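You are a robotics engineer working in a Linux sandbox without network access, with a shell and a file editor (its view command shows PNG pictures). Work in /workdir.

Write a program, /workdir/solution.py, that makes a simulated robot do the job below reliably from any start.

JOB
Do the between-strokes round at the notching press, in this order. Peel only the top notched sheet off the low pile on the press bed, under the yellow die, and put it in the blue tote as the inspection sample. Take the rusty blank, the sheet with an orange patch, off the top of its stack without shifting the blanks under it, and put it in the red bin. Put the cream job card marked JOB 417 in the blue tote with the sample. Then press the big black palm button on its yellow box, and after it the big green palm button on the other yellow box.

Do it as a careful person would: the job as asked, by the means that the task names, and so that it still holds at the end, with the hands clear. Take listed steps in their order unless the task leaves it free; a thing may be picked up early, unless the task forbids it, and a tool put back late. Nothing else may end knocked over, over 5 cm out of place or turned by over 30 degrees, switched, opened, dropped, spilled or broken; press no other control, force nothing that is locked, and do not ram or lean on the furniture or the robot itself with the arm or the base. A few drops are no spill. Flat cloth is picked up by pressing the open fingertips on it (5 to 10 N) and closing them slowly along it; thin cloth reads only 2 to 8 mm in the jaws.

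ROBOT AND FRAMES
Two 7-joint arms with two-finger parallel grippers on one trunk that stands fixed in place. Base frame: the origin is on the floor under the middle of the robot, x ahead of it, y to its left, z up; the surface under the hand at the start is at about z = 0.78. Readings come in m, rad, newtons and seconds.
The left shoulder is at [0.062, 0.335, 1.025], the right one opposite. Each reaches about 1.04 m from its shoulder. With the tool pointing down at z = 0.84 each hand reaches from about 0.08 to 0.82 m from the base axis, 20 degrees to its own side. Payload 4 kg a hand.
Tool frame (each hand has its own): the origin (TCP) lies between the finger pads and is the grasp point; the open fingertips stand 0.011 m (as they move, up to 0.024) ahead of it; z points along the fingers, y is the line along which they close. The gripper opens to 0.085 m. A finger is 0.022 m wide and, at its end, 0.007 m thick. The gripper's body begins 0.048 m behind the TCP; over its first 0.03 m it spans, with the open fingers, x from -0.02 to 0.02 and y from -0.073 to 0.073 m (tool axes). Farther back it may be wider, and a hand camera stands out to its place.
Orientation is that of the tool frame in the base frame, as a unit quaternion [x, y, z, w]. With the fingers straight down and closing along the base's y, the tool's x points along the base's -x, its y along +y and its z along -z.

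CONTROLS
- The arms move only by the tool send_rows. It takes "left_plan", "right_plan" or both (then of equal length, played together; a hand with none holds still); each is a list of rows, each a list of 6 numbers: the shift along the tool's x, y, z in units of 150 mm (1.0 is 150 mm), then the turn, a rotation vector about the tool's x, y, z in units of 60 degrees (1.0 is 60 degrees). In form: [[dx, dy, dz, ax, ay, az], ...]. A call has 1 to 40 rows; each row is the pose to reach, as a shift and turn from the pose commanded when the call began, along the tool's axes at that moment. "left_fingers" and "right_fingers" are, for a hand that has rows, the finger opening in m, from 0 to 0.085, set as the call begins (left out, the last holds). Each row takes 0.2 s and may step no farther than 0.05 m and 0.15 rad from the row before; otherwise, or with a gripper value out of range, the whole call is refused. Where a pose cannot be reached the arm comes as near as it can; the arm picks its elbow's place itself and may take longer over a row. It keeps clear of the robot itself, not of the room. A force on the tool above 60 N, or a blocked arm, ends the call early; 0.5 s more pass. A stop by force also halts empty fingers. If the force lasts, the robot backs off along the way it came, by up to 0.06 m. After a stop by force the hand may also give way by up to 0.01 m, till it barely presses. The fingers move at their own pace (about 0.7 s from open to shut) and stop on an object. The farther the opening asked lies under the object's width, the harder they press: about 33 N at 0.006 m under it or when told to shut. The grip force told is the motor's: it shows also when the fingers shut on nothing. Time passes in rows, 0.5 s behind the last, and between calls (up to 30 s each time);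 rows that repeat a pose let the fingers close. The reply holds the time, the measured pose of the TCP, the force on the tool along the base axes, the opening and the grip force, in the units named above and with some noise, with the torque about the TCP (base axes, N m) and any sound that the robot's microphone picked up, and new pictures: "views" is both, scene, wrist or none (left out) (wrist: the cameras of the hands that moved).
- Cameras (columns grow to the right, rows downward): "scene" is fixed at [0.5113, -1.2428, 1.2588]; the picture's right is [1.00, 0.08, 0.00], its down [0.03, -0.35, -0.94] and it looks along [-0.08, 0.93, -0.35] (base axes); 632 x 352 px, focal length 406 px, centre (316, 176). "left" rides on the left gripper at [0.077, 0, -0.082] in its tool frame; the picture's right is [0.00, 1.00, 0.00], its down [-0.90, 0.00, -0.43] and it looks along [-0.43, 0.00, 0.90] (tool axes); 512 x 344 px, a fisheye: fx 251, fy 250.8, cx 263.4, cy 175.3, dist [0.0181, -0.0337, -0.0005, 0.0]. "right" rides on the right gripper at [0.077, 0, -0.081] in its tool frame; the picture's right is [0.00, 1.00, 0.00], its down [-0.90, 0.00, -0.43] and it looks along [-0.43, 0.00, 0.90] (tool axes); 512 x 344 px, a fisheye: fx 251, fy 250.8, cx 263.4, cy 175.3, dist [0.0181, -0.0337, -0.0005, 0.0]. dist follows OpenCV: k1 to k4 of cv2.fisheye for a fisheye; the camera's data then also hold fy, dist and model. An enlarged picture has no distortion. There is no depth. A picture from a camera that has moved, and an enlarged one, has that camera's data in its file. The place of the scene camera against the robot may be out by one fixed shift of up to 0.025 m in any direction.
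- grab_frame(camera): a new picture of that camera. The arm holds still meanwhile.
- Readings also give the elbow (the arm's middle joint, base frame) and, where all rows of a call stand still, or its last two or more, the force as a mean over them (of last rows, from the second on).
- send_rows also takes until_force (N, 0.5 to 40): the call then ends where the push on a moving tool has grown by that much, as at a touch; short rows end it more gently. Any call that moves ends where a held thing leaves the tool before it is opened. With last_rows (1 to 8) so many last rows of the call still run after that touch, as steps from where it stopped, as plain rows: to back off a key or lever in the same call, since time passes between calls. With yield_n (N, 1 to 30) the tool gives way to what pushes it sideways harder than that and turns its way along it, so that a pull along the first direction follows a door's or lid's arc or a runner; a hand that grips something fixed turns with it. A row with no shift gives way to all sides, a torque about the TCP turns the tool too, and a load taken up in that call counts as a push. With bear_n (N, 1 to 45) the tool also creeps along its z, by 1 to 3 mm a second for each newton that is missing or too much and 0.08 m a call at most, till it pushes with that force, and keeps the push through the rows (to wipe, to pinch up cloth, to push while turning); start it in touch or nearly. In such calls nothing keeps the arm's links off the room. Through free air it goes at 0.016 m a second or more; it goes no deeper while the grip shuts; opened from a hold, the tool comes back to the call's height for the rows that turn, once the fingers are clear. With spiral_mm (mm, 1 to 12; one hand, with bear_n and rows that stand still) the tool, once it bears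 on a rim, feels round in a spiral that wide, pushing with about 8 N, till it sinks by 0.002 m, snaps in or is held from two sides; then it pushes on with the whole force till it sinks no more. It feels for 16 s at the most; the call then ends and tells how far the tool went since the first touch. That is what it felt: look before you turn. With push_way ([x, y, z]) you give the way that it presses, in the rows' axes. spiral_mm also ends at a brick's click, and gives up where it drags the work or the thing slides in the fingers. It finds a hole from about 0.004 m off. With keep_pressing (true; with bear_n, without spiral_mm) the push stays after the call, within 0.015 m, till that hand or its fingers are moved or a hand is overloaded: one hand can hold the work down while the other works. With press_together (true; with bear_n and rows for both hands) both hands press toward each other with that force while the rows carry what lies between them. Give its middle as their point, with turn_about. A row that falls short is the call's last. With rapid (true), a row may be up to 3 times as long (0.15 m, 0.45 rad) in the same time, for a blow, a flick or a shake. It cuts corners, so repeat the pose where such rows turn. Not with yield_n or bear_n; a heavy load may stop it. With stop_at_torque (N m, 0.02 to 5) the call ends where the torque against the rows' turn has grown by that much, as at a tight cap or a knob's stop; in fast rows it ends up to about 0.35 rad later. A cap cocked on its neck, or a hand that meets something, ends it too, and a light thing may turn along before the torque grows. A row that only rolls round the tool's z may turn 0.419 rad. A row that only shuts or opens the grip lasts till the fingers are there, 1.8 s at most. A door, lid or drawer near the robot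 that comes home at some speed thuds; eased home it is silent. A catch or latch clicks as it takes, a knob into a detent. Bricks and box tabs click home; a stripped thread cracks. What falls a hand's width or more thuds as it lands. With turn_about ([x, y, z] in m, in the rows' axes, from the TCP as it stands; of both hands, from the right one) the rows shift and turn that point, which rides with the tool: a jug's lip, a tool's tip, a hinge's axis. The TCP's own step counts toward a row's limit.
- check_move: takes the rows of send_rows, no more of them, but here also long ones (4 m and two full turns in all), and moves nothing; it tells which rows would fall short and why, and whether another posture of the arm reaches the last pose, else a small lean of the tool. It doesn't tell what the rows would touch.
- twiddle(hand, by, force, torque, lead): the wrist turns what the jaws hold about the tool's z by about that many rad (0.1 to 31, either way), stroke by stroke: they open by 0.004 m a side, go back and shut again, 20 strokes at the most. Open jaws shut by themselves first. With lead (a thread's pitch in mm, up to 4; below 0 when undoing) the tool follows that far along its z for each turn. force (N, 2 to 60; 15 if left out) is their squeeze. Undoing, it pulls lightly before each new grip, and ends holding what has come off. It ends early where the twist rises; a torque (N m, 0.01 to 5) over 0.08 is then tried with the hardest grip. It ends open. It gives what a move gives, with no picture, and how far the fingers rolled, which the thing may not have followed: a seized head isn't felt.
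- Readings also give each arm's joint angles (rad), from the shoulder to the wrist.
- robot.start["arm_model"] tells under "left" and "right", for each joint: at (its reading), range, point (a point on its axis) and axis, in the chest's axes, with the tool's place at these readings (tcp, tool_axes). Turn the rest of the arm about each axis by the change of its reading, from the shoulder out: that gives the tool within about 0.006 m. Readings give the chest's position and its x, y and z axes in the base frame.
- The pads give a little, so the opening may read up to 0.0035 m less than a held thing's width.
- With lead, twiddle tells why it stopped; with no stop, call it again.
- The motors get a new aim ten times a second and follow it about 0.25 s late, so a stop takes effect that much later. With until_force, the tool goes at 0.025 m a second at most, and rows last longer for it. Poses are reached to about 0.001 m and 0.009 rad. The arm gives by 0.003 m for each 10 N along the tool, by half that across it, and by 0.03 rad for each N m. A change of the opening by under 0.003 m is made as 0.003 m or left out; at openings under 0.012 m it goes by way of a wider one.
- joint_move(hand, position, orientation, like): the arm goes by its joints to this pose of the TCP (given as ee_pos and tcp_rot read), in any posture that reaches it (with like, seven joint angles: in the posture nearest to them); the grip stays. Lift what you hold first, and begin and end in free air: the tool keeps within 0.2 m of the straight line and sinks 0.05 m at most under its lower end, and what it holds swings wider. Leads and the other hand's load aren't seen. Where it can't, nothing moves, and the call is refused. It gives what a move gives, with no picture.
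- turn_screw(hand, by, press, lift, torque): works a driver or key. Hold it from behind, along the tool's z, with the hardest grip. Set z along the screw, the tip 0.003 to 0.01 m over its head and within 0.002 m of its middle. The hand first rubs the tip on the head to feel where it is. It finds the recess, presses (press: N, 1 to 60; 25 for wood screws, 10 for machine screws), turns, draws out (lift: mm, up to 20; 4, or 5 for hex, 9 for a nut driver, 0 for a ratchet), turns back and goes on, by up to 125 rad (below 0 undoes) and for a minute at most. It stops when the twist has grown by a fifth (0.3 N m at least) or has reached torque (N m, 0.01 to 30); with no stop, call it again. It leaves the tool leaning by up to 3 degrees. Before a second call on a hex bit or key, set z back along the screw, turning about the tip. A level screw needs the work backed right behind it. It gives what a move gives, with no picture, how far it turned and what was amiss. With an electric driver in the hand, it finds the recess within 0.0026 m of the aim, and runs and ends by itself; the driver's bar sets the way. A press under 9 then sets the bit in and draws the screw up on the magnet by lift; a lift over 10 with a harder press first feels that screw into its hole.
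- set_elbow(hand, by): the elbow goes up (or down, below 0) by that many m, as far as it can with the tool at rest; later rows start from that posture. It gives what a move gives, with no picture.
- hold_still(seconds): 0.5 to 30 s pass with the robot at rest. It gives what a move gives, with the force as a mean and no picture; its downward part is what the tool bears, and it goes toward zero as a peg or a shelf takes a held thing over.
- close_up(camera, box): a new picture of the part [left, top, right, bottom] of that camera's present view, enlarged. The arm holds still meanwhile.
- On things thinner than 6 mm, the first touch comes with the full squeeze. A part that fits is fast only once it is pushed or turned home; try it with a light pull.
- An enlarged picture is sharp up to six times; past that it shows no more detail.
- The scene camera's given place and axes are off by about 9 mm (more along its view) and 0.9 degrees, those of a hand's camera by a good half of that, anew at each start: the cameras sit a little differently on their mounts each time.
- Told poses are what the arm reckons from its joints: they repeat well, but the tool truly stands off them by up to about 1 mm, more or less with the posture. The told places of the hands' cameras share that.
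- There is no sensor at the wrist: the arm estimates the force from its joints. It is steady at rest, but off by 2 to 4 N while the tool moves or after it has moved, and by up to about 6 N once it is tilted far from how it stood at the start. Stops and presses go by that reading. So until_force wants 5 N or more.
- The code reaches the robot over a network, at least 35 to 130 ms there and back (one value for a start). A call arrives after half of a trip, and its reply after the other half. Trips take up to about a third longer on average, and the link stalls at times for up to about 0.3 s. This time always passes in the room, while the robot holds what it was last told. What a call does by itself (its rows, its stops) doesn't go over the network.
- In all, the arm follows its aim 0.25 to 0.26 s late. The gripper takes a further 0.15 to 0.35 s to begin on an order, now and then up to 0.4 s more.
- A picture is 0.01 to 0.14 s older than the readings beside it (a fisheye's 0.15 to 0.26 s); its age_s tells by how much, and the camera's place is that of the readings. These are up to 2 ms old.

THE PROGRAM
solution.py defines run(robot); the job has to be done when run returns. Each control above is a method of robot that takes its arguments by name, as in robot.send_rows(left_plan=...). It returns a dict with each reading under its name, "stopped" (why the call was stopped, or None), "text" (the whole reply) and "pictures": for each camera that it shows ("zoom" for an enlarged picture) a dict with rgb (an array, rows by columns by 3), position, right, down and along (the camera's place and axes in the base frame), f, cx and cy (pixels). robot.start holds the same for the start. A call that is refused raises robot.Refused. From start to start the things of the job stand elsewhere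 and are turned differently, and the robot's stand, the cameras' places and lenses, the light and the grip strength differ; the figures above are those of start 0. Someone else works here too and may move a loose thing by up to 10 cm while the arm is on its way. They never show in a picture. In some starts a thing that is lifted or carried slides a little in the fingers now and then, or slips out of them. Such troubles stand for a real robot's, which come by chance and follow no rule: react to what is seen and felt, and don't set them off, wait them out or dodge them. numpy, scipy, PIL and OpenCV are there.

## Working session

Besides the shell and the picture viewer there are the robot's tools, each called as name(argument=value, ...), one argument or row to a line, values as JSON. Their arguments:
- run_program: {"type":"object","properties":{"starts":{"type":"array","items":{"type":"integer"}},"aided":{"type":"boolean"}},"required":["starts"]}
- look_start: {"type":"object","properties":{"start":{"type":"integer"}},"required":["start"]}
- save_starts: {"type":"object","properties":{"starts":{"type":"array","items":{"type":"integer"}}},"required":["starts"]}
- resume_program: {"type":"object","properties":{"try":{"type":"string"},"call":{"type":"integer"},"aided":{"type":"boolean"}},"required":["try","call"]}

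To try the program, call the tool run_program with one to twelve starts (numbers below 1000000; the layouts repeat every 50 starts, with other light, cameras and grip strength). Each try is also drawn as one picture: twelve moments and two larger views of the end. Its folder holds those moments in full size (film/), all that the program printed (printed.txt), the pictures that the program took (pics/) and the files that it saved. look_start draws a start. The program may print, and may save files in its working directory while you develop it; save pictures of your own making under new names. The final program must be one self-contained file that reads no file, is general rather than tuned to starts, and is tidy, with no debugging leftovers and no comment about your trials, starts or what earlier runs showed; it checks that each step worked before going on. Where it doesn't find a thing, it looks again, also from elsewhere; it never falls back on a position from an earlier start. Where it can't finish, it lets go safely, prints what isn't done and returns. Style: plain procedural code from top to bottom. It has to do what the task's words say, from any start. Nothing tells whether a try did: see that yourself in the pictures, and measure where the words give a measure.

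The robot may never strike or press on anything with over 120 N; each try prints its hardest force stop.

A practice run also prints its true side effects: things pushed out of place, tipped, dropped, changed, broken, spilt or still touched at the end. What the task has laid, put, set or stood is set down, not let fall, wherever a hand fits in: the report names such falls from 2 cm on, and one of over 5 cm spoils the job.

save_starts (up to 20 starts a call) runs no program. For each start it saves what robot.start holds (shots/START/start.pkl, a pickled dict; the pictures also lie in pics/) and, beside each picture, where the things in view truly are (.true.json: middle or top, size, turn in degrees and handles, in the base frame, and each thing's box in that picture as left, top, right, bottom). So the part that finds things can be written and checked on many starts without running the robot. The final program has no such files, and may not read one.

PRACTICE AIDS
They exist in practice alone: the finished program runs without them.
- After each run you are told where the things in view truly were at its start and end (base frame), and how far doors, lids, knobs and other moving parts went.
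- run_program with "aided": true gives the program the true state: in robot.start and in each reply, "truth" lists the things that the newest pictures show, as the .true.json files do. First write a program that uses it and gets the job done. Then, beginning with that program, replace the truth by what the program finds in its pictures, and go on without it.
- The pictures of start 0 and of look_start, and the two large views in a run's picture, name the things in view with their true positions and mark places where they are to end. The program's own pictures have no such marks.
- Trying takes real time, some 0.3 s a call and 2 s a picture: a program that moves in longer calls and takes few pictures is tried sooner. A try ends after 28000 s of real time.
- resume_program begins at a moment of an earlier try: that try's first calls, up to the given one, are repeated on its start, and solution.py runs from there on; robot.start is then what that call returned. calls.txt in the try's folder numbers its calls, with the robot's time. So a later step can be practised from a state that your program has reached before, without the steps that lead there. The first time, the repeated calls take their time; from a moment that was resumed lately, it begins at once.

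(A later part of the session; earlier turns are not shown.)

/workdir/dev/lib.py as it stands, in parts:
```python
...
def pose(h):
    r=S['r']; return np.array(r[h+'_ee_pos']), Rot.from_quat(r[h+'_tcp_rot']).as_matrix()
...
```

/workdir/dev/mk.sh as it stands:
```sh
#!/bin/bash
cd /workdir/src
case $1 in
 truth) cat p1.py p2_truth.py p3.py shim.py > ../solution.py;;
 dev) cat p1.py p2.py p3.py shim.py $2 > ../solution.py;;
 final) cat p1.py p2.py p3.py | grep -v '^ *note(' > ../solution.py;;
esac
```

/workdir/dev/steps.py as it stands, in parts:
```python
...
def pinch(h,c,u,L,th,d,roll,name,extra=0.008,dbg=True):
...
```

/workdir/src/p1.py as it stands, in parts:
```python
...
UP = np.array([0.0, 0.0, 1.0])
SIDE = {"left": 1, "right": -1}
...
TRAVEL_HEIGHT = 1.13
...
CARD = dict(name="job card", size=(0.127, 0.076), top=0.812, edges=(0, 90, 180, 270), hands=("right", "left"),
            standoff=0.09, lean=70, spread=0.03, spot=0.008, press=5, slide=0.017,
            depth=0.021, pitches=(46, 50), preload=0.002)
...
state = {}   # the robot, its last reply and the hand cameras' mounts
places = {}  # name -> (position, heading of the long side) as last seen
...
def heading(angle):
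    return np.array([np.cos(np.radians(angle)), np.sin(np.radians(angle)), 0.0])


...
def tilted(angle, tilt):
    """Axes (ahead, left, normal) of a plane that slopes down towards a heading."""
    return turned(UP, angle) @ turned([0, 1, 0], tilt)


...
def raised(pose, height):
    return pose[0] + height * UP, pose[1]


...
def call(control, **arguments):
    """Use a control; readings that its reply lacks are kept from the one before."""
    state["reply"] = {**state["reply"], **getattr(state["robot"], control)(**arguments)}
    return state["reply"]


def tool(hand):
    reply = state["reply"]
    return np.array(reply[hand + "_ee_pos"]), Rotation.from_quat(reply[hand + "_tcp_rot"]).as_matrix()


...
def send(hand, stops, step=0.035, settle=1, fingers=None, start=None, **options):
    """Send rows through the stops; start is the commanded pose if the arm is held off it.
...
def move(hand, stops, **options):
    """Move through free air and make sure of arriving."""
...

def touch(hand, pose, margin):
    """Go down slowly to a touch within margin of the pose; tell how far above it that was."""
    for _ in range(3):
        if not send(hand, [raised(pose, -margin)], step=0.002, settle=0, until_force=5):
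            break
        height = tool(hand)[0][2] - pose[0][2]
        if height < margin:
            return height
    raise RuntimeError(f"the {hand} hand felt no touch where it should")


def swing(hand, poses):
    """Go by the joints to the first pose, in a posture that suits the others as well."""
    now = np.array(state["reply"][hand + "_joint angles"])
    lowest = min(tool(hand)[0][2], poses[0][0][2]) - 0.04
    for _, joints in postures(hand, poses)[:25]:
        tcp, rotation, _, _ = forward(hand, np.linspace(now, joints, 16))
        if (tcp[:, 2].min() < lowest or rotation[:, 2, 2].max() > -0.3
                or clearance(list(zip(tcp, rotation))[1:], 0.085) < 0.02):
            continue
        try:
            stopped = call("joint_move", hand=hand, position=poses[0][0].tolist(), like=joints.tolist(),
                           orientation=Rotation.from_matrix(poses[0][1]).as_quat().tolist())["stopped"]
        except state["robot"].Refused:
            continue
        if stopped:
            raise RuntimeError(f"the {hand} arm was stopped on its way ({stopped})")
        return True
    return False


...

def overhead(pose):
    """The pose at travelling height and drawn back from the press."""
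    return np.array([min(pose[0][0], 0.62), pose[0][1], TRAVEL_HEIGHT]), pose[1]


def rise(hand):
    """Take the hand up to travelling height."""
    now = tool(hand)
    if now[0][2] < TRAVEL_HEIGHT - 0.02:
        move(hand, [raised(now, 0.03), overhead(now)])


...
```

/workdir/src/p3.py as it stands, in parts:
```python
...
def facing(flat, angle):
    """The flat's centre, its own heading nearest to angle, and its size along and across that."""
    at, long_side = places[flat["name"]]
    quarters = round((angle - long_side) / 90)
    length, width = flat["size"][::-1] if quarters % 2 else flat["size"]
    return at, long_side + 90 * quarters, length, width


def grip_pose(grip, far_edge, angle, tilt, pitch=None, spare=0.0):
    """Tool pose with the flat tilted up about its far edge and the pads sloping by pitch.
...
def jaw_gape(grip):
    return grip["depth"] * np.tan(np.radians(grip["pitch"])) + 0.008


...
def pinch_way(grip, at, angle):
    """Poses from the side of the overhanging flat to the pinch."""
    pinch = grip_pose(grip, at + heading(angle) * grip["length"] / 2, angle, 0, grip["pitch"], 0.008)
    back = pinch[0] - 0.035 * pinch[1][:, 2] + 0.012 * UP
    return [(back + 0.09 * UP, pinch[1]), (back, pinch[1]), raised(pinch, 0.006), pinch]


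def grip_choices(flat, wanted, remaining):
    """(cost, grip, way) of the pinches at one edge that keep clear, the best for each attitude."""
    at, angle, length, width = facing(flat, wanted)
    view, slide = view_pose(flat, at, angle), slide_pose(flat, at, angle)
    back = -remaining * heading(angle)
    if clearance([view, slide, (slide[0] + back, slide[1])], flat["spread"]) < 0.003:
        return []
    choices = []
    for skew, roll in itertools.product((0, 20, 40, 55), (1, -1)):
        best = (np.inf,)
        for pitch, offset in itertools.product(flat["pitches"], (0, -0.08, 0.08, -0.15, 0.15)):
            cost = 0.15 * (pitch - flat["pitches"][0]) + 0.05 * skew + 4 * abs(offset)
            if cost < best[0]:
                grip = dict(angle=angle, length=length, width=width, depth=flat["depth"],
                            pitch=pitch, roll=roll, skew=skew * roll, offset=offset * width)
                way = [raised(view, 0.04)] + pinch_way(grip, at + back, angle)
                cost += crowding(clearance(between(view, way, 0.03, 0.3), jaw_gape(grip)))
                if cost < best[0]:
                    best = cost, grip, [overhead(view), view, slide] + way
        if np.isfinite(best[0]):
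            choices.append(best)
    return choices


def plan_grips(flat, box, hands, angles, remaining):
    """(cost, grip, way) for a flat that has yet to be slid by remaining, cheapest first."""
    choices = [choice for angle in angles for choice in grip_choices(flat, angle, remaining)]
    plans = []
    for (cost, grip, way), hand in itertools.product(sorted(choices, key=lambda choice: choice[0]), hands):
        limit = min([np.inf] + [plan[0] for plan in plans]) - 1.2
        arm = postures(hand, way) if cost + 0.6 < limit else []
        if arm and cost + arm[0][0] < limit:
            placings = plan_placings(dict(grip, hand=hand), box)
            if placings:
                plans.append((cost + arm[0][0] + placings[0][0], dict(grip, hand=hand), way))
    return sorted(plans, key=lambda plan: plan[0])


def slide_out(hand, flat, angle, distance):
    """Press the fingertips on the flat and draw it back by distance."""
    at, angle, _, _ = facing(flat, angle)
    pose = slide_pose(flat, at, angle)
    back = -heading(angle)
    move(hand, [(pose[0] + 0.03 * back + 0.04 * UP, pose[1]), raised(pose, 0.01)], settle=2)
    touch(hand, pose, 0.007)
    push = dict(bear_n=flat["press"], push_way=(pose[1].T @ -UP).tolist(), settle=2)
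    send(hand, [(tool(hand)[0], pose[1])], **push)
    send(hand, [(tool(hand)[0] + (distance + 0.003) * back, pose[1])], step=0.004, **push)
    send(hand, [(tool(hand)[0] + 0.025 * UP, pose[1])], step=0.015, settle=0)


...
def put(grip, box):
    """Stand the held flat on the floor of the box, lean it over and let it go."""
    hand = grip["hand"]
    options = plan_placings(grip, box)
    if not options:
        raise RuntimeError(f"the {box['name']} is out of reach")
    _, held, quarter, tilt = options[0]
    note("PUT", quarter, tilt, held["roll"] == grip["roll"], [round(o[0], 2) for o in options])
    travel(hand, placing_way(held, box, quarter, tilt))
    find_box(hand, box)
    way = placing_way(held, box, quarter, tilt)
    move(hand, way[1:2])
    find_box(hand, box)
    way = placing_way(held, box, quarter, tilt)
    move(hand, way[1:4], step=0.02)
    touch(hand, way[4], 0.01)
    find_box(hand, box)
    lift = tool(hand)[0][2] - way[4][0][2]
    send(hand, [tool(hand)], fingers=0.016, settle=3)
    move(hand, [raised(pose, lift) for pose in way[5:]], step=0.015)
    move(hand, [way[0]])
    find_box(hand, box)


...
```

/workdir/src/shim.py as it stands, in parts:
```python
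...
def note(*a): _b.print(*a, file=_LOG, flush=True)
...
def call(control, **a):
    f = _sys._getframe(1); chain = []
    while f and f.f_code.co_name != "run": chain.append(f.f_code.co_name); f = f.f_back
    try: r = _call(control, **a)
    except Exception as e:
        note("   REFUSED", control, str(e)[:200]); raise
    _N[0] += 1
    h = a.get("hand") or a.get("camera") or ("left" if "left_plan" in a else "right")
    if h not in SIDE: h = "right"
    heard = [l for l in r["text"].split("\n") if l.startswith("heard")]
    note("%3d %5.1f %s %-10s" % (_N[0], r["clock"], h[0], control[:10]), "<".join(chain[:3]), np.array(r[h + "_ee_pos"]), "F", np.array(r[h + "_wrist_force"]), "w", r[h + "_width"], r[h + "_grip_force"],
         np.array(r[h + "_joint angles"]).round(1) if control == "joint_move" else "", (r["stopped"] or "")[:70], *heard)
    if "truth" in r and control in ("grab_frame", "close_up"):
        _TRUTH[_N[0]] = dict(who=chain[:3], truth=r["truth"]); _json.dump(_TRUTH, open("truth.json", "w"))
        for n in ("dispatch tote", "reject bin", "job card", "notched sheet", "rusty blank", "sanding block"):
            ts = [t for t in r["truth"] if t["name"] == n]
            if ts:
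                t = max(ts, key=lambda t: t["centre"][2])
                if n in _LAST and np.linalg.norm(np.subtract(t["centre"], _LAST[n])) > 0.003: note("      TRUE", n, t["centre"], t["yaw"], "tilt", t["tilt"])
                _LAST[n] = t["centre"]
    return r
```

run_program(
  starts=[53],
  aided=true,
)

```text
start 53: the program crashed; ended at 92 s after 36 calls; force stops 0; side effects: notched is still touched; picture: runs/015_start53/film.png
truly, at the start (base frame, m): notched sheet middle [0.819, -0.203, 0.787], turned -77.0 degrees; dispatch tote middle [0.391, -0.385, 0.84], turned -90.0 degrees; rusty blank middle [0.702, 0.234, 0.88], turned -90.0 degrees; reject bin middle [0.374, 0.365, 0.842], turned 176.0 degrees; job card middle [0.3, -0.029, 0.811], turned -90.0 degrees; black palm button middle [0.535, -0.02, 0.849], slid to -0.0 (shut 0.0, open 0.006); green palm button middle [0.535, -0.4, 0.849], slid to -0.0 (shut 0.0, open 0.006); counter reset button middle [0.515, 0.155, 0.852], slid to -0.0 (shut 0.0, open 0.005); mode selector middle [0.53, 0.25, 0.854], turned to 0.0 degrees (shut 0.0, open 60.0); stop button middle [0.52, 0.315, 0.852], slid to -0.0 (shut 0.0, open 0.005); start button middle [0.52, 0.365, 0.852], slid to -0.0 (shut 0.0, open 0.005); steel blank middle [0.702, 0.234, 0.879], turned -91.0 degrees; steel blank middle [0.702, 0.234, 0.879], turned -91.0 degrees; steel blank middle [0.702, 0.234, 0.878], turned -91.0 degrees; steel blank middle [0.703, 0.234, 0.877], turned -91.0 degrees; steel blank middle [0.701, 0.235, 0.875], turned -92.0 degrees
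truly, at the end (base frame, m): notched sheet middle [0.78, -0.212, 0.786], turned -78.0 degrees; dispatch tote middle [0.391, -0.385, 0.84], turned -90.0 degrees; rusty blank middle [0.702, 0.234, 0.88], turned -90.0 degrees; reject bin middle [0.374, 0.365, 0.842], turned 176.0 degrees; job card middle [0.3, -0.029, 0.811], turned -90.0 degrees; black palm button middle [0.535, -0.02, 0.849], slid to -0.0 (shut 0.0, open 0.006); green palm button middle [0.535, -0.4, 0.849], slid to -0.0 (shut 0.0, open 0.006); notched sheet middle [0.807, -0.197, 0.781], turned -82.0 degrees; notched sheet middle [0.809, -0.198, 0.783], turned -81.0 degrees; notched sheet middle [0.812, -0.2, 0.784], turned -80.0 degrees; notched sheet middle [0.811, -0.197, 0.783], turned -82.0 degrees; notched sheet middle [0.81, -0.194, 0.782], turned -84.0 degrees; notched sheet middle [0.814, -0.198, 0.785], turned -81.0 degrees; notched sheet middle [0.815, -0.201, 0.786], turned -79.0 degrees; steel offcut middle [0.927, -0.406, 0.788], turned -90.0 degrees; steel blank middle [0.967, -0.206, 0.915], turned -90.0 degrees
truly, parts that move: black palm button slides from 0 (shut) to 6 (open) mm: -0 at the start, -0 to -0 on the way, -0 at the end; green palm button slides from 0 (shut) to 6 (open) mm: -0 at the start, -0 to -0 on the way, -0 at the end; counter reset button slides from 0 (shut) to 5 (open) mm: -0 at the start, -0 to -0 on the way, -0 at the end; mode selector turns from 0 (shut) to 60 (open) degrees: 0 at the start, 0 to 0 on the way, 0 at the end; stop button slides from 0 (shut) to 5 (open) mm: -0 at the start, -0 to -0 on the way, -0 at the end; start button slides from 0 (shut) to 5 (open) mm: -0 at the start, -0 to -0 on the way, -0 at the end; emergency stop knob slides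 from 0 (shut) to 8 (open) mm: 0 at the start, 0 to 0 on the way, 0 at the end; shank nut turns from 0 (shut) to 360 (open) degrees: 0 at the start, 0 to 0 on the way, 0 at the end
Traceback (most recent call last):
  File "solution.py", line 589, in run
    put(take(flat, box), box)
        ~~~~^^^^^^^^^^^
  File "solution.py", line 488, in take
    pinch_up(hand, flat, grip)
    ~~~~~~~~^^^^^^^^^^^^^^^^^^
  File "solution.py", line 450, in pinch_up
    sink = touch(hand, way[3], 0.007) - flat["preload"]
           ~~~~~^^^^^^^^^^^^^^^^^^^^^
  File "solution.py", line 268, in touch
    raise RuntimeError(f"the {hand} hand felt no touch where it should")
RuntimeError: the right hand felt no touch where it should
```

```bash
cd /workdir; cut -c1-210 runs/015_start53/log.txt | tail -n +14
```

```text
 14  51.7 r grab_frame survey [ 0.4204 -0.3998  1.0996] F [ 0.7 -0.5 -0.1] w 0.0851 0.1  
 15  54.9 r joint_move swing<travel<survey [ 0.4205 -0.52    1.1701] F [ 1.1  1.9 -0.6] w 0.0851 0.0 [ 1.5 -0.3  1.8  1.4  0.2  1.5  0.3] 
 16  54.9 r grab_frame survey [ 0.4205 -0.52    1.1701] F [ 1.1  1.9 -0.6] w 0.0851 0.0  
GRIP {'angle': 13.0, 'length': 0.12, 'width': 0.185, 'depth': 0.031, 'pitch': 41, 'roll': -1, 'skew': 0, 'offset': 0.0, 'hand': 'right'} [np.float64(2.93), np.float64(3.33)]
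 17  59.5 r joint_move swing<travel<take [ 0.6203 -0.2337  1.1297] F [0.9 0.1 0.2] w 0.0851 0.1 [ 0.8  0.2  0.8  1.6 -0.4  0.8  0.4] 
 18  61.7 r send_rows  send<move<take [ 0.6864 -0.2335  0.8971] F [-0.2  0.7 -0.8] w 0.0851 0.1  
 19  61.7 r grab_frame find_flat<take [ 0.6864 -0.2335  0.8971] F [-0.2  0.7 -0.8] w 0.0851 0.1  
 20  63.9 r send_rows  send<move<slide_out [ 0.8183 -0.2024  0.8123] F [0.2 0.2 0.7] w 0.0851 0.1  
 21  66.4 r send_rows  send<touch<slide_out [ 0.8194 -0.2029  0.8019] F [-0.2  0.6  2.3] w 0.0851 0.1  stopped in row 9 (right hand): the force on the tool changed by as muc
 22  67.6 r send_rows  send<slide_out<take [ 0.8193 -0.2027  0.8017] F [0.4 1.4 5.2] w 0.0851 0.7  
 23  71.0 r send_rows  send<slide_out<take [ 0.7771 -0.2125  0.8014] F [2.1 1.  7.3] w 0.0851 0.2  
 24  71.9 r send_rows  send<slide_out<take [ 0.7746 -0.2134  0.8208] F [ 0.3  0.6 -0.3] w 0.0851 0.1  
 25  73.5 r send_rows  send<move<take [ 0.6866 -0.234   0.8975] F [ 0.5  0.2 -0.4] w 0.0851 0.0  
 26  73.5 r grab_frame find_flat<take [ 0.6866 -0.234   0.8975] F [ 0.5  0.2 -0.4] w 0.0851 0.0  
      TRUE notched sheet [0.786, -0.211, 0.787] -78.0 tilt 0
MOVED notched sheet (array([ 0.819, -0.203,  0.787]), -77.0) [ 0.786 -0.211  0.787] -78.0
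 27  75.5 r send_rows  send<move<slide_out [ 0.7856 -0.2112  0.8119] F [-0.4  0.4  0. ] w 0.0851 0.0  
 28  78.1 r send_rows  send<touch<slide_out [ 0.7867 -0.2109  0.802 ] F [0.8 0.2 0.6] w 0.0851 0.2  stopped in row 9 (right hand): the force on the tool changed by as muc
 29  79.2 r send_rows  send<slide_out<take [ 0.7867 -0.2106  0.8015] F [0.2 0.3 6.7] w 0.0851 0.7  
 30  80.8 r send_rows  send<slide_out<take [ 0.7775 -0.2127  0.8012] F [2.9 1.4 7.1] w 0.0851 0.0  
 31  81.9 r send_rows  send<slide_out<take [ 0.7756 -0.213   0.8204] F [0.3 0.6 0.5] w 0.0851 0.0  
 32  83.5 r send_rows  send<move<take [ 0.6859 -0.233   0.8964] F [-0.8  0.4  0. ] w 0.0851 0.1  
 33  83.5 r grab_frame find_flat<take [ 0.6859 -0.233   0.8964] F [-0.8  0.4  0. ] w 0.0851 0.1  
      TRUE notched sheet [0.779, -0.213, 0.787] -78.0 tilt 0
MOVED notched sheet (array([ 0.786, -0.211,  0.787]), -78.0) [ 0.779 -0.213  0.787] -78.0
 34  88.3 r send_rows  send<move<pinch_up [ 0.7063 -0.2297  0.8239] F [0.9 0.5 1.2] w 0.0347 0.0  
 35  89.9 r send_rows  send<move<pinch_up [ 0.7312 -0.2228  0.7959] F [1.  0.8 0.3] w 0.0347 0.0  
 36  91.8 r send_rows  send<touch<pinch_up [ 0.7333 -0.223   0.7866] F [0.9 0.8 3.8] w 0.0356 2.5  
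```

```bash
cd /workdir; python3 - <<'EOF'
p='/workdir/src/p1.py'; s=open(p).read()
a=s.index('def touch('); b=s.index('def swing(')
s=s[:a]+'''def touch(hand, pose, margin):
    """Go down slowly to a touch within margin of the pose; tell how far above it that was."""
    for _ in range(3):
        stopped = send(hand, [raised(pose, -margin - 0.008)], step=0.002, settle=0, until_force=5)
        height = tool(hand)[0][2] - pose[0][2]
        if not stopped or height < -margin:
            break
        if height < margin:
            return height
    raise RuntimeError(f"the {hand} hand felt no touch where it should")


'''+s[b:]
open(p,'w').write(s)
EOF
dev/mk.sh truth
```

```text
(no output)
```

run_program(
  starts=[53,91],
  aided=true,
)

```text
start 53: the program crashed; ended at 258 s after 111 calls; force stops 0; side effects: job card is still touched; picture: runs/016_start53/film.png
truly, at the start (base frame, m): notched sheet middle [0.819, -0.203, 0.787], turned -77.0 degrees; dispatch tote middle [0.391, -0.385, 0.84], turned -90.0 degrees; rusty blank middle [0.702, 0.234, 0.88], turned -90.0 degrees; reject bin middle [0.374, 0.365, 0.842], turned 176.0 degrees; job card middle [0.3, -0.029, 0.811], turned -90.0 degrees; black palm button middle [0.535, -0.02, 0.849], slid to -0.0 (shut 0.0, open 0.006); green palm button middle [0.535, -0.4, 0.849], slid to -0.0 (shut 0.0, open 0.006); counter reset button middle [0.515, 0.155, 0.852], slid to -0.0 (shut 0.0, open 0.005); mode selector middle [0.53, 0.25, 0.854], turned to 0.0 degrees (shut 0.0, open 60.0); stop button middle [0.52, 0.315, 0.852], slid to -0.0 (shut 0.0, open 0.005); start button middle [0.52, 0.365, 0.852], slid to -0.0 (shut 0.0, open 0.005); steel blank middle [0.702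, 0.234, 0.879], turned -91.0 degrees; steel blank middle [0.702, 0.234, 0.879], turned -91.0 degrees; steel blank middle [0.702, 0.234, 0.878], turned -91.0 degrees; steel blank middle [0.703, 0.234, 0.877], turned -91.0 degrees; steel blank middle [0.701, 0.235, 0.875], turned -92.0 degrees
truly, at the end (base frame, m): notched sheet middle [0.41, -0.385, 0.784], turned -90.0 degrees; dispatch tote middle [0.391, -0.385, 0.84], turned -90.0 degrees; rusty blank middle [0.37, 0.365, 0.784], turned -94.0 degrees; reject bin middle [0.374, 0.365, 0.843], turned 176.0 degrees; job card middle [0.3, -0.029, 1.081], turned -90.0 degrees; black palm button middle [0.535, -0.02, 0.849], slid to -0.0 (shut 0.0, open 0.006); green palm button middle [0.535, -0.4, 0.849], slid to -0.0 (shut 0.0, open 0.006); sanding block middle [0.276, -0.029, 0.795], turned -87.0 degrees; emergency stop knob middle [0.535, 0.43, 0.869], slid to 0.0 (shut 0.0, open 0.008); start button middle [0.52, 0.365, 0.852], slid to -0.0 (shut 0.0, open 0.005); counter reset button middle [0.515, 0.155, 0.852], slid to -0.0 (shut 0.0, open 0.005); stop button middle [0.52, 0.315, 0.852], slid to -0.0 (shut 0.0, open 0.005); marker pen middle [0.35, 0.65, 0.789], turned -82.0 degrees; mode selector middle [0.53, 0.25, 0.854], turned to 0.0 degrees (shut 0.0, open 60.0); big spanner middle [0.255, 0.674, 0.785], turned -88.0 degrees
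truly, parts that move: black palm button slides from 0 (shut) to 6 (open) mm: -0 at the start, -0 to -0 on the way, -0 at the end; green palm button slides from 0 (shut) to 6 (open) mm: -0 at the start, -0 to -0 on the way, -0 at the end; counter reset button slides from 0 (shut) to 5 (open) mm: -0 at the start, -0 to -0 on the way, -0 at the end; mode selector turns from 0 (shut) to 60 (open) degrees: 0 at the start, 0 to 0 on the way, 0 at the end; stop button slides from 0 (shut) to 5 (open) mm: -0 at the start, -0 to -0 on the way, -0 at the end; start button slides from 0 (shut) to 5 (open) mm: -0 at the start, -0 to -0 on the way, -0 at the end; emergency stop knob slides from 0 (shut) to 8 (open) mm: 0 at the start, 0 to 0 on the way, 0 at the end; shank nut turns from 0 (shut) to 360 (open) degrees: 0 at the start, 0 to 0 on the way, 0 at the end
Traceback (most recent call last):
  File "solution.py", line 590, in run
    put(take(flat, box), box)
        ~~~~^^^^^^^^^^^
  File "solution.py", line 495, in take
    rise(hand)
    ~~~~^^^^^^
  File "solution.py", line 311, in rise
    move(hand, [raised(now, 0.03), overhead(now)])
    ~~~~^^^^^^^^^^^^^^^^^^^^^^^^^^^^^^^^^^^^^^^^^^
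  File "solution.py", line 257, in move
    raise RuntimeError(f"the {hand} hand did not arrive ({stopped or 'out of reach'})")
RuntimeError: the right hand did not arrive (out of reach)

start 91: the program crashed; ended at 81 s after 32 calls; force stops 0; side effects: notched on the floor; notched was dropped, not set down; notched sheet was let fall 66 cm into its place; picture: runs/016_start91/film.png
truly, at the start (base frame, m): notched sheet middle [0.819, -0.103, 0.787], turned -77.0 degrees; dispatch tote middle [0.461, -0.138, 0.84], turned 180.0 degrees; rusty blank middle [0.702, 0.334, 0.88], turned -90.0 degrees; reject bin middle [0.353, 0.472, 0.842], turned 90.0 degrees; job card middle [0.3, 0.054, 0.811], turned -90.0 degrees; black palm button middle [0.535, 0.08, 0.849], slid to -0.0 (shut 0.0, open 0.006); green palm button middle [0.535, -0.3, 0.849], slid to -0.0 (shut 0.0, open 0.006); counter reset button middle [0.515, 0.255, 0.852], slid to -0.0 (shut 0.0, open 0.005); mains isolator middle [0.43, -0.78, 0.863], turned to 90.0 degrees (shut 0.0, open 90.0); sanding block middle [0.3, 0.054, 0.795], turned -90.0 degrees; mode selector middle [0.53, 0.35, 0.854], turned to 0.0 degrees (shut 0.0, open 60.0)
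truly, at the end (base frame, m): notched sheet middle [0.784, -0.169, 0.026], turned 107.0 degrees; dispatch tote middle [0.461, -0.138, 0.84], turned 180.0 degrees; rusty blank middle [0.702, 0.334, 0.88], turned -90.0 degrees; reject bin middle [0.353, 0.472, 0.842], turned 90.0 degrees; job card middle [0.3, 0.054, 0.811], turned -90.0 degrees; black palm button middle [0.535, 0.08, 0.849], slid to -0.0 (shut 0.0, open 0.006); notched sheet middle [0.816, -0.098, 0.784], turned -79.0 degrees; notched sheet middle [0.813, -0.097, 0.783], turned -80.0 degrees; notched sheet middle [0.81, -0.096, 0.781], turned -81.0 degrees; notched sheet middle [0.82, -0.099, 0.786], turned -78.0 degrees; notched sheet middle [0.817, -0.096, 0.785], turned -80.0 degrees; notched sheet middle [0.815, -0.095, 0.783], turned -81.0 degrees; notched sheet middle [0.811, -0.095, 0.78], turned -82.0 degrees; notched sheet middle [0.814, -0.093, 0.782], turned -82.0 degrees; steel blank middle [0.967, -0.106, 0.915], turned -90.0 degrees; stripper plate middle [0.982, -0.105, 0.932], slid to -0.0 (shut 0.0, open 0.014)
truly, parts that move: black palm button slides from 0 (shut) to 6 (open) mm: -0 at the start, -0 to -0 on the way, -0 at the end; green palm button slides from 0 (shut) to 6 (open) mm: -0 at the start, -0 to -0 on the way, -0 at the end; counter reset button slides from 0 (shut) to 5 (open) mm: -0 at the start, -0 to -0 on the way, -0 at the end; mains isolator turns from 0 (shut) to 90 (open) degrees: 90 at the start, 90 to 90 on the way, 90 at the end; mode selector turns from 0 (shut) to 60 (open) degrees: 0 at the start, 0 to 0 on the way, 0 at the end; stop button slides from 0 (shut) to 5 (open) mm: -0 at the start, -0 to -0 on the way, -0 at the end; start button slides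 from 0 (shut) to 5 (open) mm: -0 at the start, -0 to -0 on the way, -0 at the end; emergency stop knob slides from 0 (shut) to 8 (open) mm: 0 at the start, 0 to 0 on the way, 0 at the end
Traceback (most recent call last):
  File "solution.py", line 590, in run
    put(take(flat, box), box)
        ~~~~^^^^^^^^^^^
  File "solution.py", line 491, in take
    raise RuntimeError("not held")
RuntimeError: not held
```

```bash
cd /workdir; sed -i 's/(r\["stopped"\] or "")\[:70\]/(r["stopped"] or "").split(": ")[-1][:28]/' src/shim.py; cat > dev/lg.sh <<'EOF'
#!/bin/bash
# usage: lg.sh run from to
sed -n "${2:-1},${3:-999}p" /workdir/runs/$1/log.txt | sed 's/send_rows  send</ /; s/grab_frame/PIC/; s/joint_move swing</J /; s/stopped in row.*force on.*/FORCE/; s/np.float64//g; s/  */ /g; s/\[ /[/g' | cut -c1-190
EOF
dev/lg.sh 016_start91 17; dev/lg.sh 016_start53 38
```

```text
GRIP {'angle': 13.0, 'length': 0.12, 'width': 0.185, 'depth': 0.031, 'pitch': 41, 'roll': 1, 'skew': 55, 'offset': -0.0148, 'hand': 'right'} [(8.06)]
 17 50.9 r J travel<take [0.6202 -0.134 1.1299] F [0.5 1.1 0.7] w 0.0851 0.0 [-0.1 0.3 -0.7 1.4 0.5 0.9 -0.5] 
 18 53.2 r move<take [0.6869 -0.1332 0.897 ] F [-0.4 -0.6 -0.2] w 0.0851 0.1 
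 19 53.2 r PIC find_flat<take [0.6869 -0.1332 0.897 ] F [-0.4 -0.6 -0.2] w 0.0851 0.1 
 20 55.6 r move<slide_out [0.8182 -0.1025 0.8129] F [-0.4 0.2 0.8] w 0.0851 0.0 
 21 58.1 r touch<slide_out [0.8191 -0.1027 0.8021] F [-0.2 0.7 1.6] w 0.0851 0.6 FORCE
 22 59.4 r slide_out<take [0.8196 -0.1026 0.8018] F [-0.1 -0.6 5.9] w 0.0851 1.2 
 23 62.8 r slide_out<take [0.7779 -0.1114 0.8017] F [2.6 0.8 7.4] w 0.0851 0.4 
 24 63.9 r slide_out<take [0.7752 -0.1132 0.8184] F [0.8 0.2 -0.3] w 0.0851 0.0 
 25 65.5 r move<take [0.6864 -0.1334 0.8981] F [0.1 0.6 -0.9] w 0.0851 0.1 
 26 65.5 r PIC find_flat<take [0.6864 -0.1334 0.8981] F [0.1 0.6 -0.9] w 0.0851 0.1 
 TRUE notched sheet [0.777, -0.112, 0.787] -77.0 tilt 0
MOVED notched sheet (array([0.819, -0.103, 0.787]), -77.0) [0.777 -0.112 0.787] -77.0
 27 71.1 r move<pinch_up [0.7285 -0.1782 0.8138] F [2.4 1.6 -1.2] w 0.0353 0.1 
 28 72.8 r move<pinch_up [0.7352 -0.1464 0.7946] F [0.4 1.8 -2. ] w 0.0353 0.2 
 29 74.1 r touch<pinch_up [0.7362 -0.1474 0.7946] F [1.1 0.9 -1.9] w 0.0353 0.0 FORCE
 30 75.4 r pinch_up<take [0.7354 -0.1459 0.7912] F [-3.8 0.6 3.8] w 0.0353 1.2 
 31 77.2 r pinch_up<take [0.7364 -0.146 0.7873] F [1.5 0.9 -1.6] w 0.0 30.7 heard: thud, thud
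 32 81.3 r pinch_up<take [0.7627 -0.1398 0.8603] F [1.9 1.2 -0.5] w 0.0 30.7 
MOVED notched sheet (array([0.784, -0.212, 0.787]), -78.0) [0.779 -0.214 0.787] -79.0
 34 88.8 r move<pinch_up [0.7054 -0.2289 0.8241] F [0.6 0. 0.3] w 0.0347 0.0 
 35 90.4 r move<pinch_up [0.7322 -0.2225 0.7952] F [0.3 1.2 0. ] w 0.0347 0.2 
 36 92.7 r touch<pinch_up [0.7321 -0.2228 0.787 ] F [0.2 0.9 1.9] w 0.0353 0.9 FORCE
 37 93.9 r pinch_up<take [0.7324 -0.2231 0.786 ] F [0.1 1. 7.8] w 0.0364 3.3 
 38 95.5 r pinch_up<take [0.7347 -0.2226 0.7906] F [-0.3 1.5 10.9] w 0.0241 24.7 
 39 99.4 r pinch_up<take [0.7573 -0.2188 0.8602] F [-0.2 -0.2 -2.4] w 0.0008 17.6 
 40 100.8 r move<take [0.7079 -0.2296 0.9101] F [1.3 0.9 -2.5] w 0.0008 17.6 
 41 103.1 r move<rise [0.6189 -0.2293 1.1298] F [0. 0. -2.2] w 0.0008 18.1 
PUT 1 70 True [(2.79), (3.41), (3.61), (3.73), (4.13), (4.75), (4.95), (5.44)]
 REFUSED joint_move it found no way there; nothing moved
 42 108.0 r J travel<put [0.4124 -0.3848 1.17 ] F [1.7 -0.4 -2.1] w 0.0008 17.8 [-1.5 0.3 -1.7 1.5 -2.8 -1.5 1.4] 
 43 108.0 r PIC find_box<put [0.4124 -0.3848 1.17 ] F [1.7 -0.4 -2.1] w 0.0008 17.8 
 TRUE notched sheet [0.422, -0.385, 1.119] -90.0 tilt 80
 44 109.7 r move<put [0.4118 -0.3855 1.0307] F [-0.4 1.7 -1.7] w 0.0008 17.9 
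 45 109.7 r PIC find_box<put [0.4118 -0.3855 1.0307] F [-0.4 1.7 -1.7] w 0.0008 17.9 
 TRUE notched sheet [0.421, -0.386, 0.979] -90.0 tilt 80
 46 112.3 r move<put [0.4286 -0.3837 0.902 ] F [0.1 1.5 -1.4] w 0.0008 17.8 
 47 114.7 r touch<put [0.4288 -0.3846 0.8893] F [0.5 0.6 0. ] w 0.0008 17.4 FORCE
 48 114.7 r PIC find_box<put [0.4288 -0.3846 0.8893] F [0.5 0.6 0. ] w 0.0008 17.4 
 TRUE notched sheet [0.447, -0.385, 0.84] -90.0 tilt 70
 49 116.5 r put [0.4288 -0.3845 0.8892] F [0.5 0.4 -0.3] w 0.016 0.1 
 50 119.5 r move<put [0.4112 -0.3847 1.0326] F [0.2 1.4 -1.9] w 0.016 0.0 
 51 121.0 r move<put [0.4128 -0.3852 1.1702] F [0.6 1.1 -0.5] w 0.016 0.0 
 52 121.0 r PIC find_box<put [0.4128 -0.3852 1.1702] F [0.6 1.1 -0.5] w 0.016 0.0 
 TRUE notched sheet [0.41, -0.385, 0.784] -90.0 tilt 0
GRIP {'angle': 0.0, 'length': 0.12, 'width': 0.185, 'depth': 0.031, 'pitch': 41, 'roll': -1, 'skew': 0, 'offset': -0.02775, 'hand': 'left'} [(3.91), (4.72), (5.7)]
 53 128.6 r J travel<use_only [0.4197 -0.5199 1.1698] F [-0.1 0.4 0.6] w 0.016 0.0 [-1.3 0.8 -2. 1.3 -2.2 -1.9 2.8] 
 54 132.6 l J travel<take [0.5658 0.2338 1.1304] F [-0.3 -0.6 0.6] w 0.0851 0.0 [-0.2 0.1 -0.6 1.7 0.3 0.8 -0.5] 
 55 134.5 l move<take [0.5658 0.2334 0.9896] F [-0.6 -0.8 0.6] w 0.0851 0.1 
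 56 134.5 l PIC find_flat<take [0.5658 0.2334 0.9896] F [-0.6 -0.8 0.6] w 0.0851 0.1 
 57 136.7 l move<slide_out [0.7017 0.2357 0.9054] F [0.3 -0.1 1.1] w 0.0851 0.0 
 58 137.7 l move<slide_out [0.7026 0.2339 0.9056] F [-0.5 0.2 0.8] w 0.0851 0.0 
 59 139.9 l touch<slide_out [0.7019 0.2336 0.8961] F [-1.6 -0.8 3. ] w 0.0851 0.2 FORCE
 60 141.1 l slide_out<take [0.7024 0.2339 0.8959] F [-1.6 0. 5.9] w 0.0851 0.1 
 61 144.2 l slide_out<take [0.6636 0.2337 0.8955] F [2.5 0.3 7.3] w 0.0851 0.3 
 62 145.2 l slide_out<take [0.6618 0.2332 0.9165] F [-1.6 -0.4 0.4] w 0.0851 0.1 
 63 146.8 l move<take [0.5666 0.2341 0.9906] F [0.1 -0.7 0.5] w 0.0851 0.0 
 64 146.8 l PIC find_flat<take [0.5666 0.2341 0.9906] F [0.1 -0.7 0.5] w 0.0851 0.0 
 TRUE rusty blank [0.67, 0.233, 0.88] -90.0 tilt 0
MOVED rusty blank (array([0.702, 0.234, 0.88 ]), -90.0) [0.67 0.233 0.88 ] -90.0
 65 148.8 l move<slide_out [0.67 0.2325 0.9049] F [-0.2 0.1 0.2] w 0.0851 0.0 
 66 151.0 l touch<slide_out [0.6697 0.2335 0.8959] F [-0.3 -0.1 1.9] w 0.0851 0.0 FORCE
 67 152.1 l slide_out<take [0.6701 0.2334 0.8956] F [-1.4 -0.2 6.6] w 0.0851 0.6 
 68 153.7 l slide_out<take [0.6636 0.233 0.8954] F [0.8 -0.1 7.2] w 0.0851 0.1 
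 69 154.7 l slide_out<take [0.6615 0.2332 0.916 ] F [0.1 -0.4 1.3] w 0.0851 0.0 
 70 156.2 l move<take [0.5658 0.234 0.9905] F [0. -0.2 0. ] w 0.0851 0.1 
 71 156.2 l PIC find_flat<take [0.5658 0.234 0.9905] F [0. -0.2 0. ] w 0.0851 0.1 
 TRUE rusty blank [0.665, 0.233, 0.88] -91.0 tilt 0
MOVED rusty blank (array([0.67 , 0.233, 0.88 ]), -90.0) [0.665 0.233 0.88 ] -91.0
 72 161.1 l move<pinch_up [0.5891 0.206 0.9167] F [0.2 -0.2 2.6] w 0.0347 0.0 
 73 162.7 l move<pinch_up [0.6167 0.2063 0.8891] F [0.2 0. 1.1] w 0.0347 0.0 
 74 164.8 l touch<pinch_up [0.6172 0.2058 0.8816] F [-1. 0.1 2.8] w 0.0347 0.8 FORCE
 75 165.9 l pinch_up<take [0.6168 0.2061 0.8801] F [-1.7 -0.6 10.2] w 0.0364 4.1 
 76 167.5 l pinch_up<take [0.619 0.206 0.8848] F [0.1 -1.1 13.1] w 0.0244 24.2 
 77 171.4 l pinch_up<take [0.643 0.2055 0.9535] F [-0.4 0.1 0.4] w 0.0008 18.1 
 78 172.7 l move<take [0.6435 0.2055 1.0035] F [0.1 -0.1 0.4] w 0.0008 17.7 
 79 174.3 l move<rise [0.6189 0.2055 1.1298] F [-0.4 -0.9 0.1] w 0.0008 18.2 
PUT 1 78 True [(2.42), (3.3), (3.52), (3.53), (3.91), (4.14), (4.36), (4.57)]
 80 180.0 l J travel<put [0.3787 0.3369 1.1698] F [-0.5 0.2 -0.3] w 0.0008 17.9 [-0.5 -0.1 -0.4 1.6 -0.1 1.5 1.8] 
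 81 180.0 l PIC find_box<put [0.3787 0.3369 1.1698] F [-0.5 0.2 -0.3] w 0.0008 17.9 
 TRUE rusty blank [0.389, 0.364, 1.119] -94.0 tilt 80
 82 181.7 l move<put [0.3777 0.3363 1.0357] F [-0.4 0.4 -0.1] w 0.0008 18.7 
 83 181.7 l PIC find_box<put [0.3777 0.3363 1.0357] F [-0.4 0.4 -0.1] w 0.0008 18.7 
 TRUE rusty blank [0.388, 0.363, 0.985] -94.0 tilt 80
 84 184.3 l move<put [0.4099 0.3351 0.9066] F [-0.2 -0.2 0.5] w 0.0008 17.7 
 85 186.6 l touch<put [0.4099 0.3349 0.8933] F [-0.2 -0.2 2.1] w 0.0008 18.0 FORCE
 86 186.6 l PIC find_box<put [0.4099 0.3349 0.8933] F [-0.2 -0.2 2.1] w 0.0008 18.0 
 TRUE rusty blank [0.422, 0.362, 0.843] -94.0 tilt 78
 87 188.3 l put [0.409 0.335 0.8933] F [-0.4 0.2 1.6] w 0.016 0.1 
 88 191.2 l move<put [0.4 0.3356 1.0379] F [-0.1 0.1 0. ] w 0.016 0.0 
 89 192.8 l move<put [0.3785 0.3365 1.1706] F [-0.9 0.4 1. ] w 0.016 0.0 
 90 192.8 l PIC find_box<put [0.3785 0.3365 1.1706] F [-0.9 0.4 1. ] w 0.016 0.0 
 TRUE rusty blank [0.37, 0.365, 0.784] -94.0 tilt 0
GRIP {'angle': 180.0, 'length': 0.076, 'width': 0.127, 'depth': 0.021, 'pitch': 46, 'roll': -1, 'skew': 0, 'offset': 0.0, 'hand': 'right'} [(5.97), (6.11), (6.53), (7.15), (7.46), (7.47)]
 91 214.4 l J travel<use_only [0.4205 0.5196 1.1697] F [-0.6 -0.6 -0.9] w 0.016 0.0 [-0.6 0.1 -0.1 1.4 -0.1 1.5 0.5] 
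 92 226.7 r J travel<take [0.3899 -0.0289 1.1296] F [0.8 -0.6 -0.5] w 0.016 0.0 [0.2 0.8 -1.3 0.9 -2.6 -2. -1.2] 
 93 228.7 r move<take [0.3891 -0.0294 0.9223] F [0. 0.7 -0.9] w 0.03 0.0 
 94 228.7 r PIC find_flat<take [0.3891 -0.0294 0.9223] F [0. 0.7 -0.9] w 0.03 0.0 
 95 230.7 r move<slide_out [0.2901 -0.0287 0.8482] F [0.1 0. -0.8] w 0.03 0.0 
 96 232.8 r touch<slide_out [0.29 -0.0283 0.838 ] F [-0.2 0.9 1.5] w 0.03 0.3 FORCE
 97 234.0 r slide_out<take [0.2899 -0.028 0.8378] F [-0.6 -0.2 5.4] w 0.03 0.1 
 98 236.3 r slide_out<take [0.3101 -0.0282 0.8378] F [-1.9 -0.4 4.6] w 0.03 0.6 
 99 237.2 r slide_out<take [0.3101 -0.0285 0.8604] F [-0.8 -0.6 -1.4] w 0.03 0.0 
100 238.6 r move<take [0.3894 -0.0295 0.9216] F [-0.2 -0.4 -1.6] w 0.03 0.0 
101 238.6 r PIC find_flat<take [0.3894 -0.0295 0.9216] F [-0.2 -0.4 -1.6] w 0.03 0.0 
 TRUE job card [0.319, -0.029, 0.811] -90.0 tilt 0
MOVED job card (array([0.3 , -0.029, 0.812]), -90.0) [0.319 -0.029 0.812] -90.0
102 243.5 r move<pinch_up [0.3787 -0.029 0.8561] F [0.4 -1.2 -0.5] w 0.03 0.0 
103 245.0 r move<pinch_up [0.3544 -0.0296 0.8253] F [1.2 -0.6 -0.6] w 0.03 0.0 
104 247.1 r touch<pinch_up [0.3548 -0.0291 0.8177] F [0.8 -1.8 0.4] w 0.0305 1.0 FORCE
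105 248.2 r pinch_up<take [0.3549 -0.0289 0.8174] F [0.4 -2.1 2.2] w 0.0305 1.6 
106 249.8 r pinch_up<take [0.3531 -0.0285 0.8211] F [0.1 -1.6 11.3] w 0.0193 24.6 
107 253.8 r pinch_up<take [0.3319 -0.0286 0.8691] F [0.3 -1.2 0. ] w 0.0025 19.5 
108 254.9 r move<take [0.3325 -0.0289 0.9186] F [0.1 -1.5 -2.7] w 0.0025 19.1 
109 256.9 r move<rise [0.3325 -0.0293 1.1138] F [-0.6 0. -1.4] w 0.0025 19.4 
110 257.7 r move<rise [0.3323 -0.029 1.1148] F [-0.6 -0.1 -1.8] w 0.0025 19.4 
```

```bash
cd /workdir; python3 - <<'EOF'
p='/workdir/src/p3.py'; s=open(p).read()
s=s.replace('''    back = pinch[0] - 0.035 * pinch[1][:, 2] + 0.012 * UP
    return [(back + 0.09 * UP, pinch[1]), (back, pinch[1]), raised(pinch, 0.006), pinch]
''','''    back = pinch[0] - (grip["depth"] + 0.01) * tilted(angle, grip["pitch"])[:, 0] + 0.005 * UP
    return [(back + 0.09 * UP, pinch[1]), (back, pinch[1]), raised(pinch, 0.005), pinch]
''')
s=s.replace("touch(hand, pose, 0.007)","touch(hand, pose, 0.005, 0.006)").replace("touch(hand, way[3], 0.007)","touch(hand, way[3], 0.003, 0.007)").replace("touch(hand, way[4], 0.01)","touch(hand, way[4], 0.01, 0.01)")
s=s.replace("overhead(view)","overhead(hand, view)").replace('best = cost, grip, [overhead(hand, view), view, slide] + way','best = cost, grip, [view, slide] + way')
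s=s.replace('''        limit = min(''','''        way = [overhead(hand, way[0])] + way
        limit = min(''')
open(p,'w').write(s)
p='/workdir/src/p1.py'; s=open(p).read()
a=s.index('def touch('); b=s.index('def swing(')
s=s[:a]+'''def touch(hand, pose, above, below):
    """Go down slowly to a touch that must come near the pose; tell how far above it that was."""
    for _ in range(3):
        stopped = send(hand, [raised(pose, -below - 0.008)], step=0.002, settle=0, until_force=5)
        height = tool(hand)[0][2] - pose[0][2]
        if not stopped or height < -below:
            break
        if height < above:
            return height
    raise RuntimeError(f"the {hand} hand felt no touch where it should")


'''+s[b:]
a=s.index('def overhead('); b=s.index('def rise(')
s=s[:a]+'''def overhead(hand, pose):
    """The pose at travelling height, back from the press and leaning as the arm finds easy."""
    at = np.array([min(pose[0][0], 0.62), pose[0][1], TRAVEL_HEIGHT])
    easy = 0.8 * (at - [0.06, 0.33 * SIDE[hand], TRAVEL_HEIGHT]) - UP
    return at, Rotation.align_vectors([easy], [pose[1][:, 2]])[0].as_matrix() @ pose[1]


'''+s[b:]
s=s.replace("overhead(now)","overhead(hand, now)")
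open(p,'w').write(s)
EOF
cat > src/t1.py <<'EOF'
def run(robot):
    state.update(robot=robot, reply=robot.start, mounts={})
    note(list(robot.start.keys()))
    hand="right"; flat=CARD
    places["job card"]=(np.array([0.319,-0.029,0.812]),-90)
    grip={'angle': 180.0, 'length': 0.076, 'width': 0.127, 'depth': 0.021, 'pitch': 46, 'roll': -1, 'skew': 0, 'offset': 0.0, 'hand': 'right'}
    def show():
        r=call("grab_frame",camera="scene")
        note("      ",[(t["name"][:4],t["centre"],t["yaw"],t["tilt"]) for t in r["truth"] if t["name"] in ("job card","sanding block")])
    at, angle, length, _ = facing(flat, grip["angle"])
    way = pinch_way(grip, at, angle)
    show()
    move(hand, [raised(tool(hand), 0.04)] + way[:2], fingers=jaw_gape(grip))
    move(hand, way[2:3], step=0.01); show()
    sink = touch(hand, way[3], 0.003, 0.007) - flat["preload"]
    pressed = raised(way[3], sink)
    send(hand, [pressed], settle=2); show()
    send(hand, [pressed], start=pressed, fingers=0, settle=2); show()
    arc = []
    for share in np.arange(1, 17) / 16:
        far_edge = at + heading(angle) * (length / 2 + 0.004 * share) + sink * (1 - share) * UP
        arc.append(grip_pose(grip, far_edge, angle, grip["pitch"] * share, grip["pitch"]))
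    last=pressed
    for k in range(0,16,3):
        send(hand, arc[k:k+3], start=last, settle=0); last=arc[k:k+3][-1]; show()
    move(hand,[raised(tool(hand),0.02),raised(tool(hand),0.05)]); show()
    rise(hand)
EOF
cat src/p1.py src/p2_truth.py src/p3.py src/shim.py src/t1.py > solution.py
```

```text
(no output)
```

resume_program(
  try="runs/016_start53",
  call=100,
  aided=true,
)

```text
start 53: the program ran to its end; ended at 261 s after 24 calls; force stops 0; side effects: job card is still touched; picture: runs/017_start53/film.png
truly, at the start (base frame, m): notched sheet middle [0.819, -0.203, 0.787], turned -77.0 degrees; dispatch tote middle [0.391, -0.385, 0.84], turned -90.0 degrees; rusty blank middle [0.702, 0.234, 0.88], turned -90.0 degrees; reject bin middle [0.374, 0.365, 0.842], turned 176.0 degrees; job card middle [0.3, -0.029, 0.811], turned -90.0 degrees; black palm button middle [0.535, -0.02, 0.849], slid to -0.0 (shut 0.0, open 0.006); green palm button middle [0.535, -0.4, 0.849], slid to -0.0 (shut 0.0, open 0.006); counter reset button middle [0.515, 0.155, 0.852], slid to -0.0 (shut 0.0, open 0.005); mode selector middle [0.53, 0.25, 0.854], turned to 0.0 degrees (shut 0.0, open 60.0); stop button middle [0.52, 0.315, 0.852], slid to -0.0 (shut 0.0, open 0.005); start button middle [0.52, 0.365, 0.852], slid to -0.0 (shut 0.0, open 0.005); steel blank middle [0.702, 0.234, 0.879], turned -91.0 degrees; steel blank middle [0.702, 0.234, 0.879], turned -91.0 degrees; steel blank middle [0.702, 0.234, 0.878], turned -91.0 degrees; steel blank middle [0.703, 0.234, 0.877], turned -91.0 degrees; steel blank middle [0.701, 0.235, 0.875], turned -92.0 degrees
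truly, at the end (base frame, m): notched sheet middle [0.409, -0.385, 0.784], turned -90.0 degrees; dispatch tote middle [0.391, -0.385, 0.84], turned -90.0 degrees; rusty blank middle [0.369, 0.366, 0.784], turned -94.0 degrees; reject bin middle [0.374, 0.365, 0.843], turned 176.0 degrees; job card middle [0.341, -0.018, 1.082], turned -94.0 degrees; black palm button middle [0.535, -0.02, 0.849], slid to -0.0 (shut 0.0, open 0.006); green palm button middle [0.535, -0.4, 0.849], slid to -0.0 (shut 0.0, open 0.006); emergency stop knob middle [0.535, 0.43, 0.869], slid to 0.0 (shut 0.0, open 0.008); sanding block middle [0.269, -0.029, 0.795], turned -88.0 degrees; start button middle [0.52, 0.365, 0.852], slid to -0.0 (shut 0.0, open 0.005); counter reset button middle [0.515, 0.155, 0.852], slid to -0.0 (shut 0.0, open 0.005); stop button middle [0.52, 0.315, 0.852], slid to -0.0 (shut 0.0, open 0.005); marker pen middle [0.35, 0.65, 0.789], turned -82.0 degrees; mode selector middle [0.53, 0.25, 0.854], turned to 0.0 degrees (shut 0.0, open 60.0); big spanner middle [0.255, 0.674, 0.785], turned -88.0 degrees
truly, parts that move: black palm button slides from 0 (shut) to 6 (open) mm: -0 at the start, -0 to -0 on the way, -0 at the end; green palm button slides from 0 (shut) to 6 (open) mm: -0 at the start, -0 to -0 on the way, -0 at the end; counter reset button slides from 0 (shut) to 5 (open) mm: -0 at the start, -0 to -0 on the way, -0 at the end; mode selector turns from 0 (shut) to 60 (open) degrees: 0 at the start, 0 to 0 on the way, 0 at the end; stop button slides from 0 (shut) to 5 (open) mm: -0 at the start, -0 to -0 on the way, -0 at the end; start button slides from 0 (shut) to 5 (open) mm: -0 at the start, -0 to -0 on the way, -0 at the end; emergency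 stop knob slides from 0 (shut) to 8 (open) mm: 0 at the start, 0 to 0 on the way, 0 at the end; shank nut turns from 0 (shut) to 360 (open) degrees: 0 at the start, 0 to 0 on the way, 0 at the end
```

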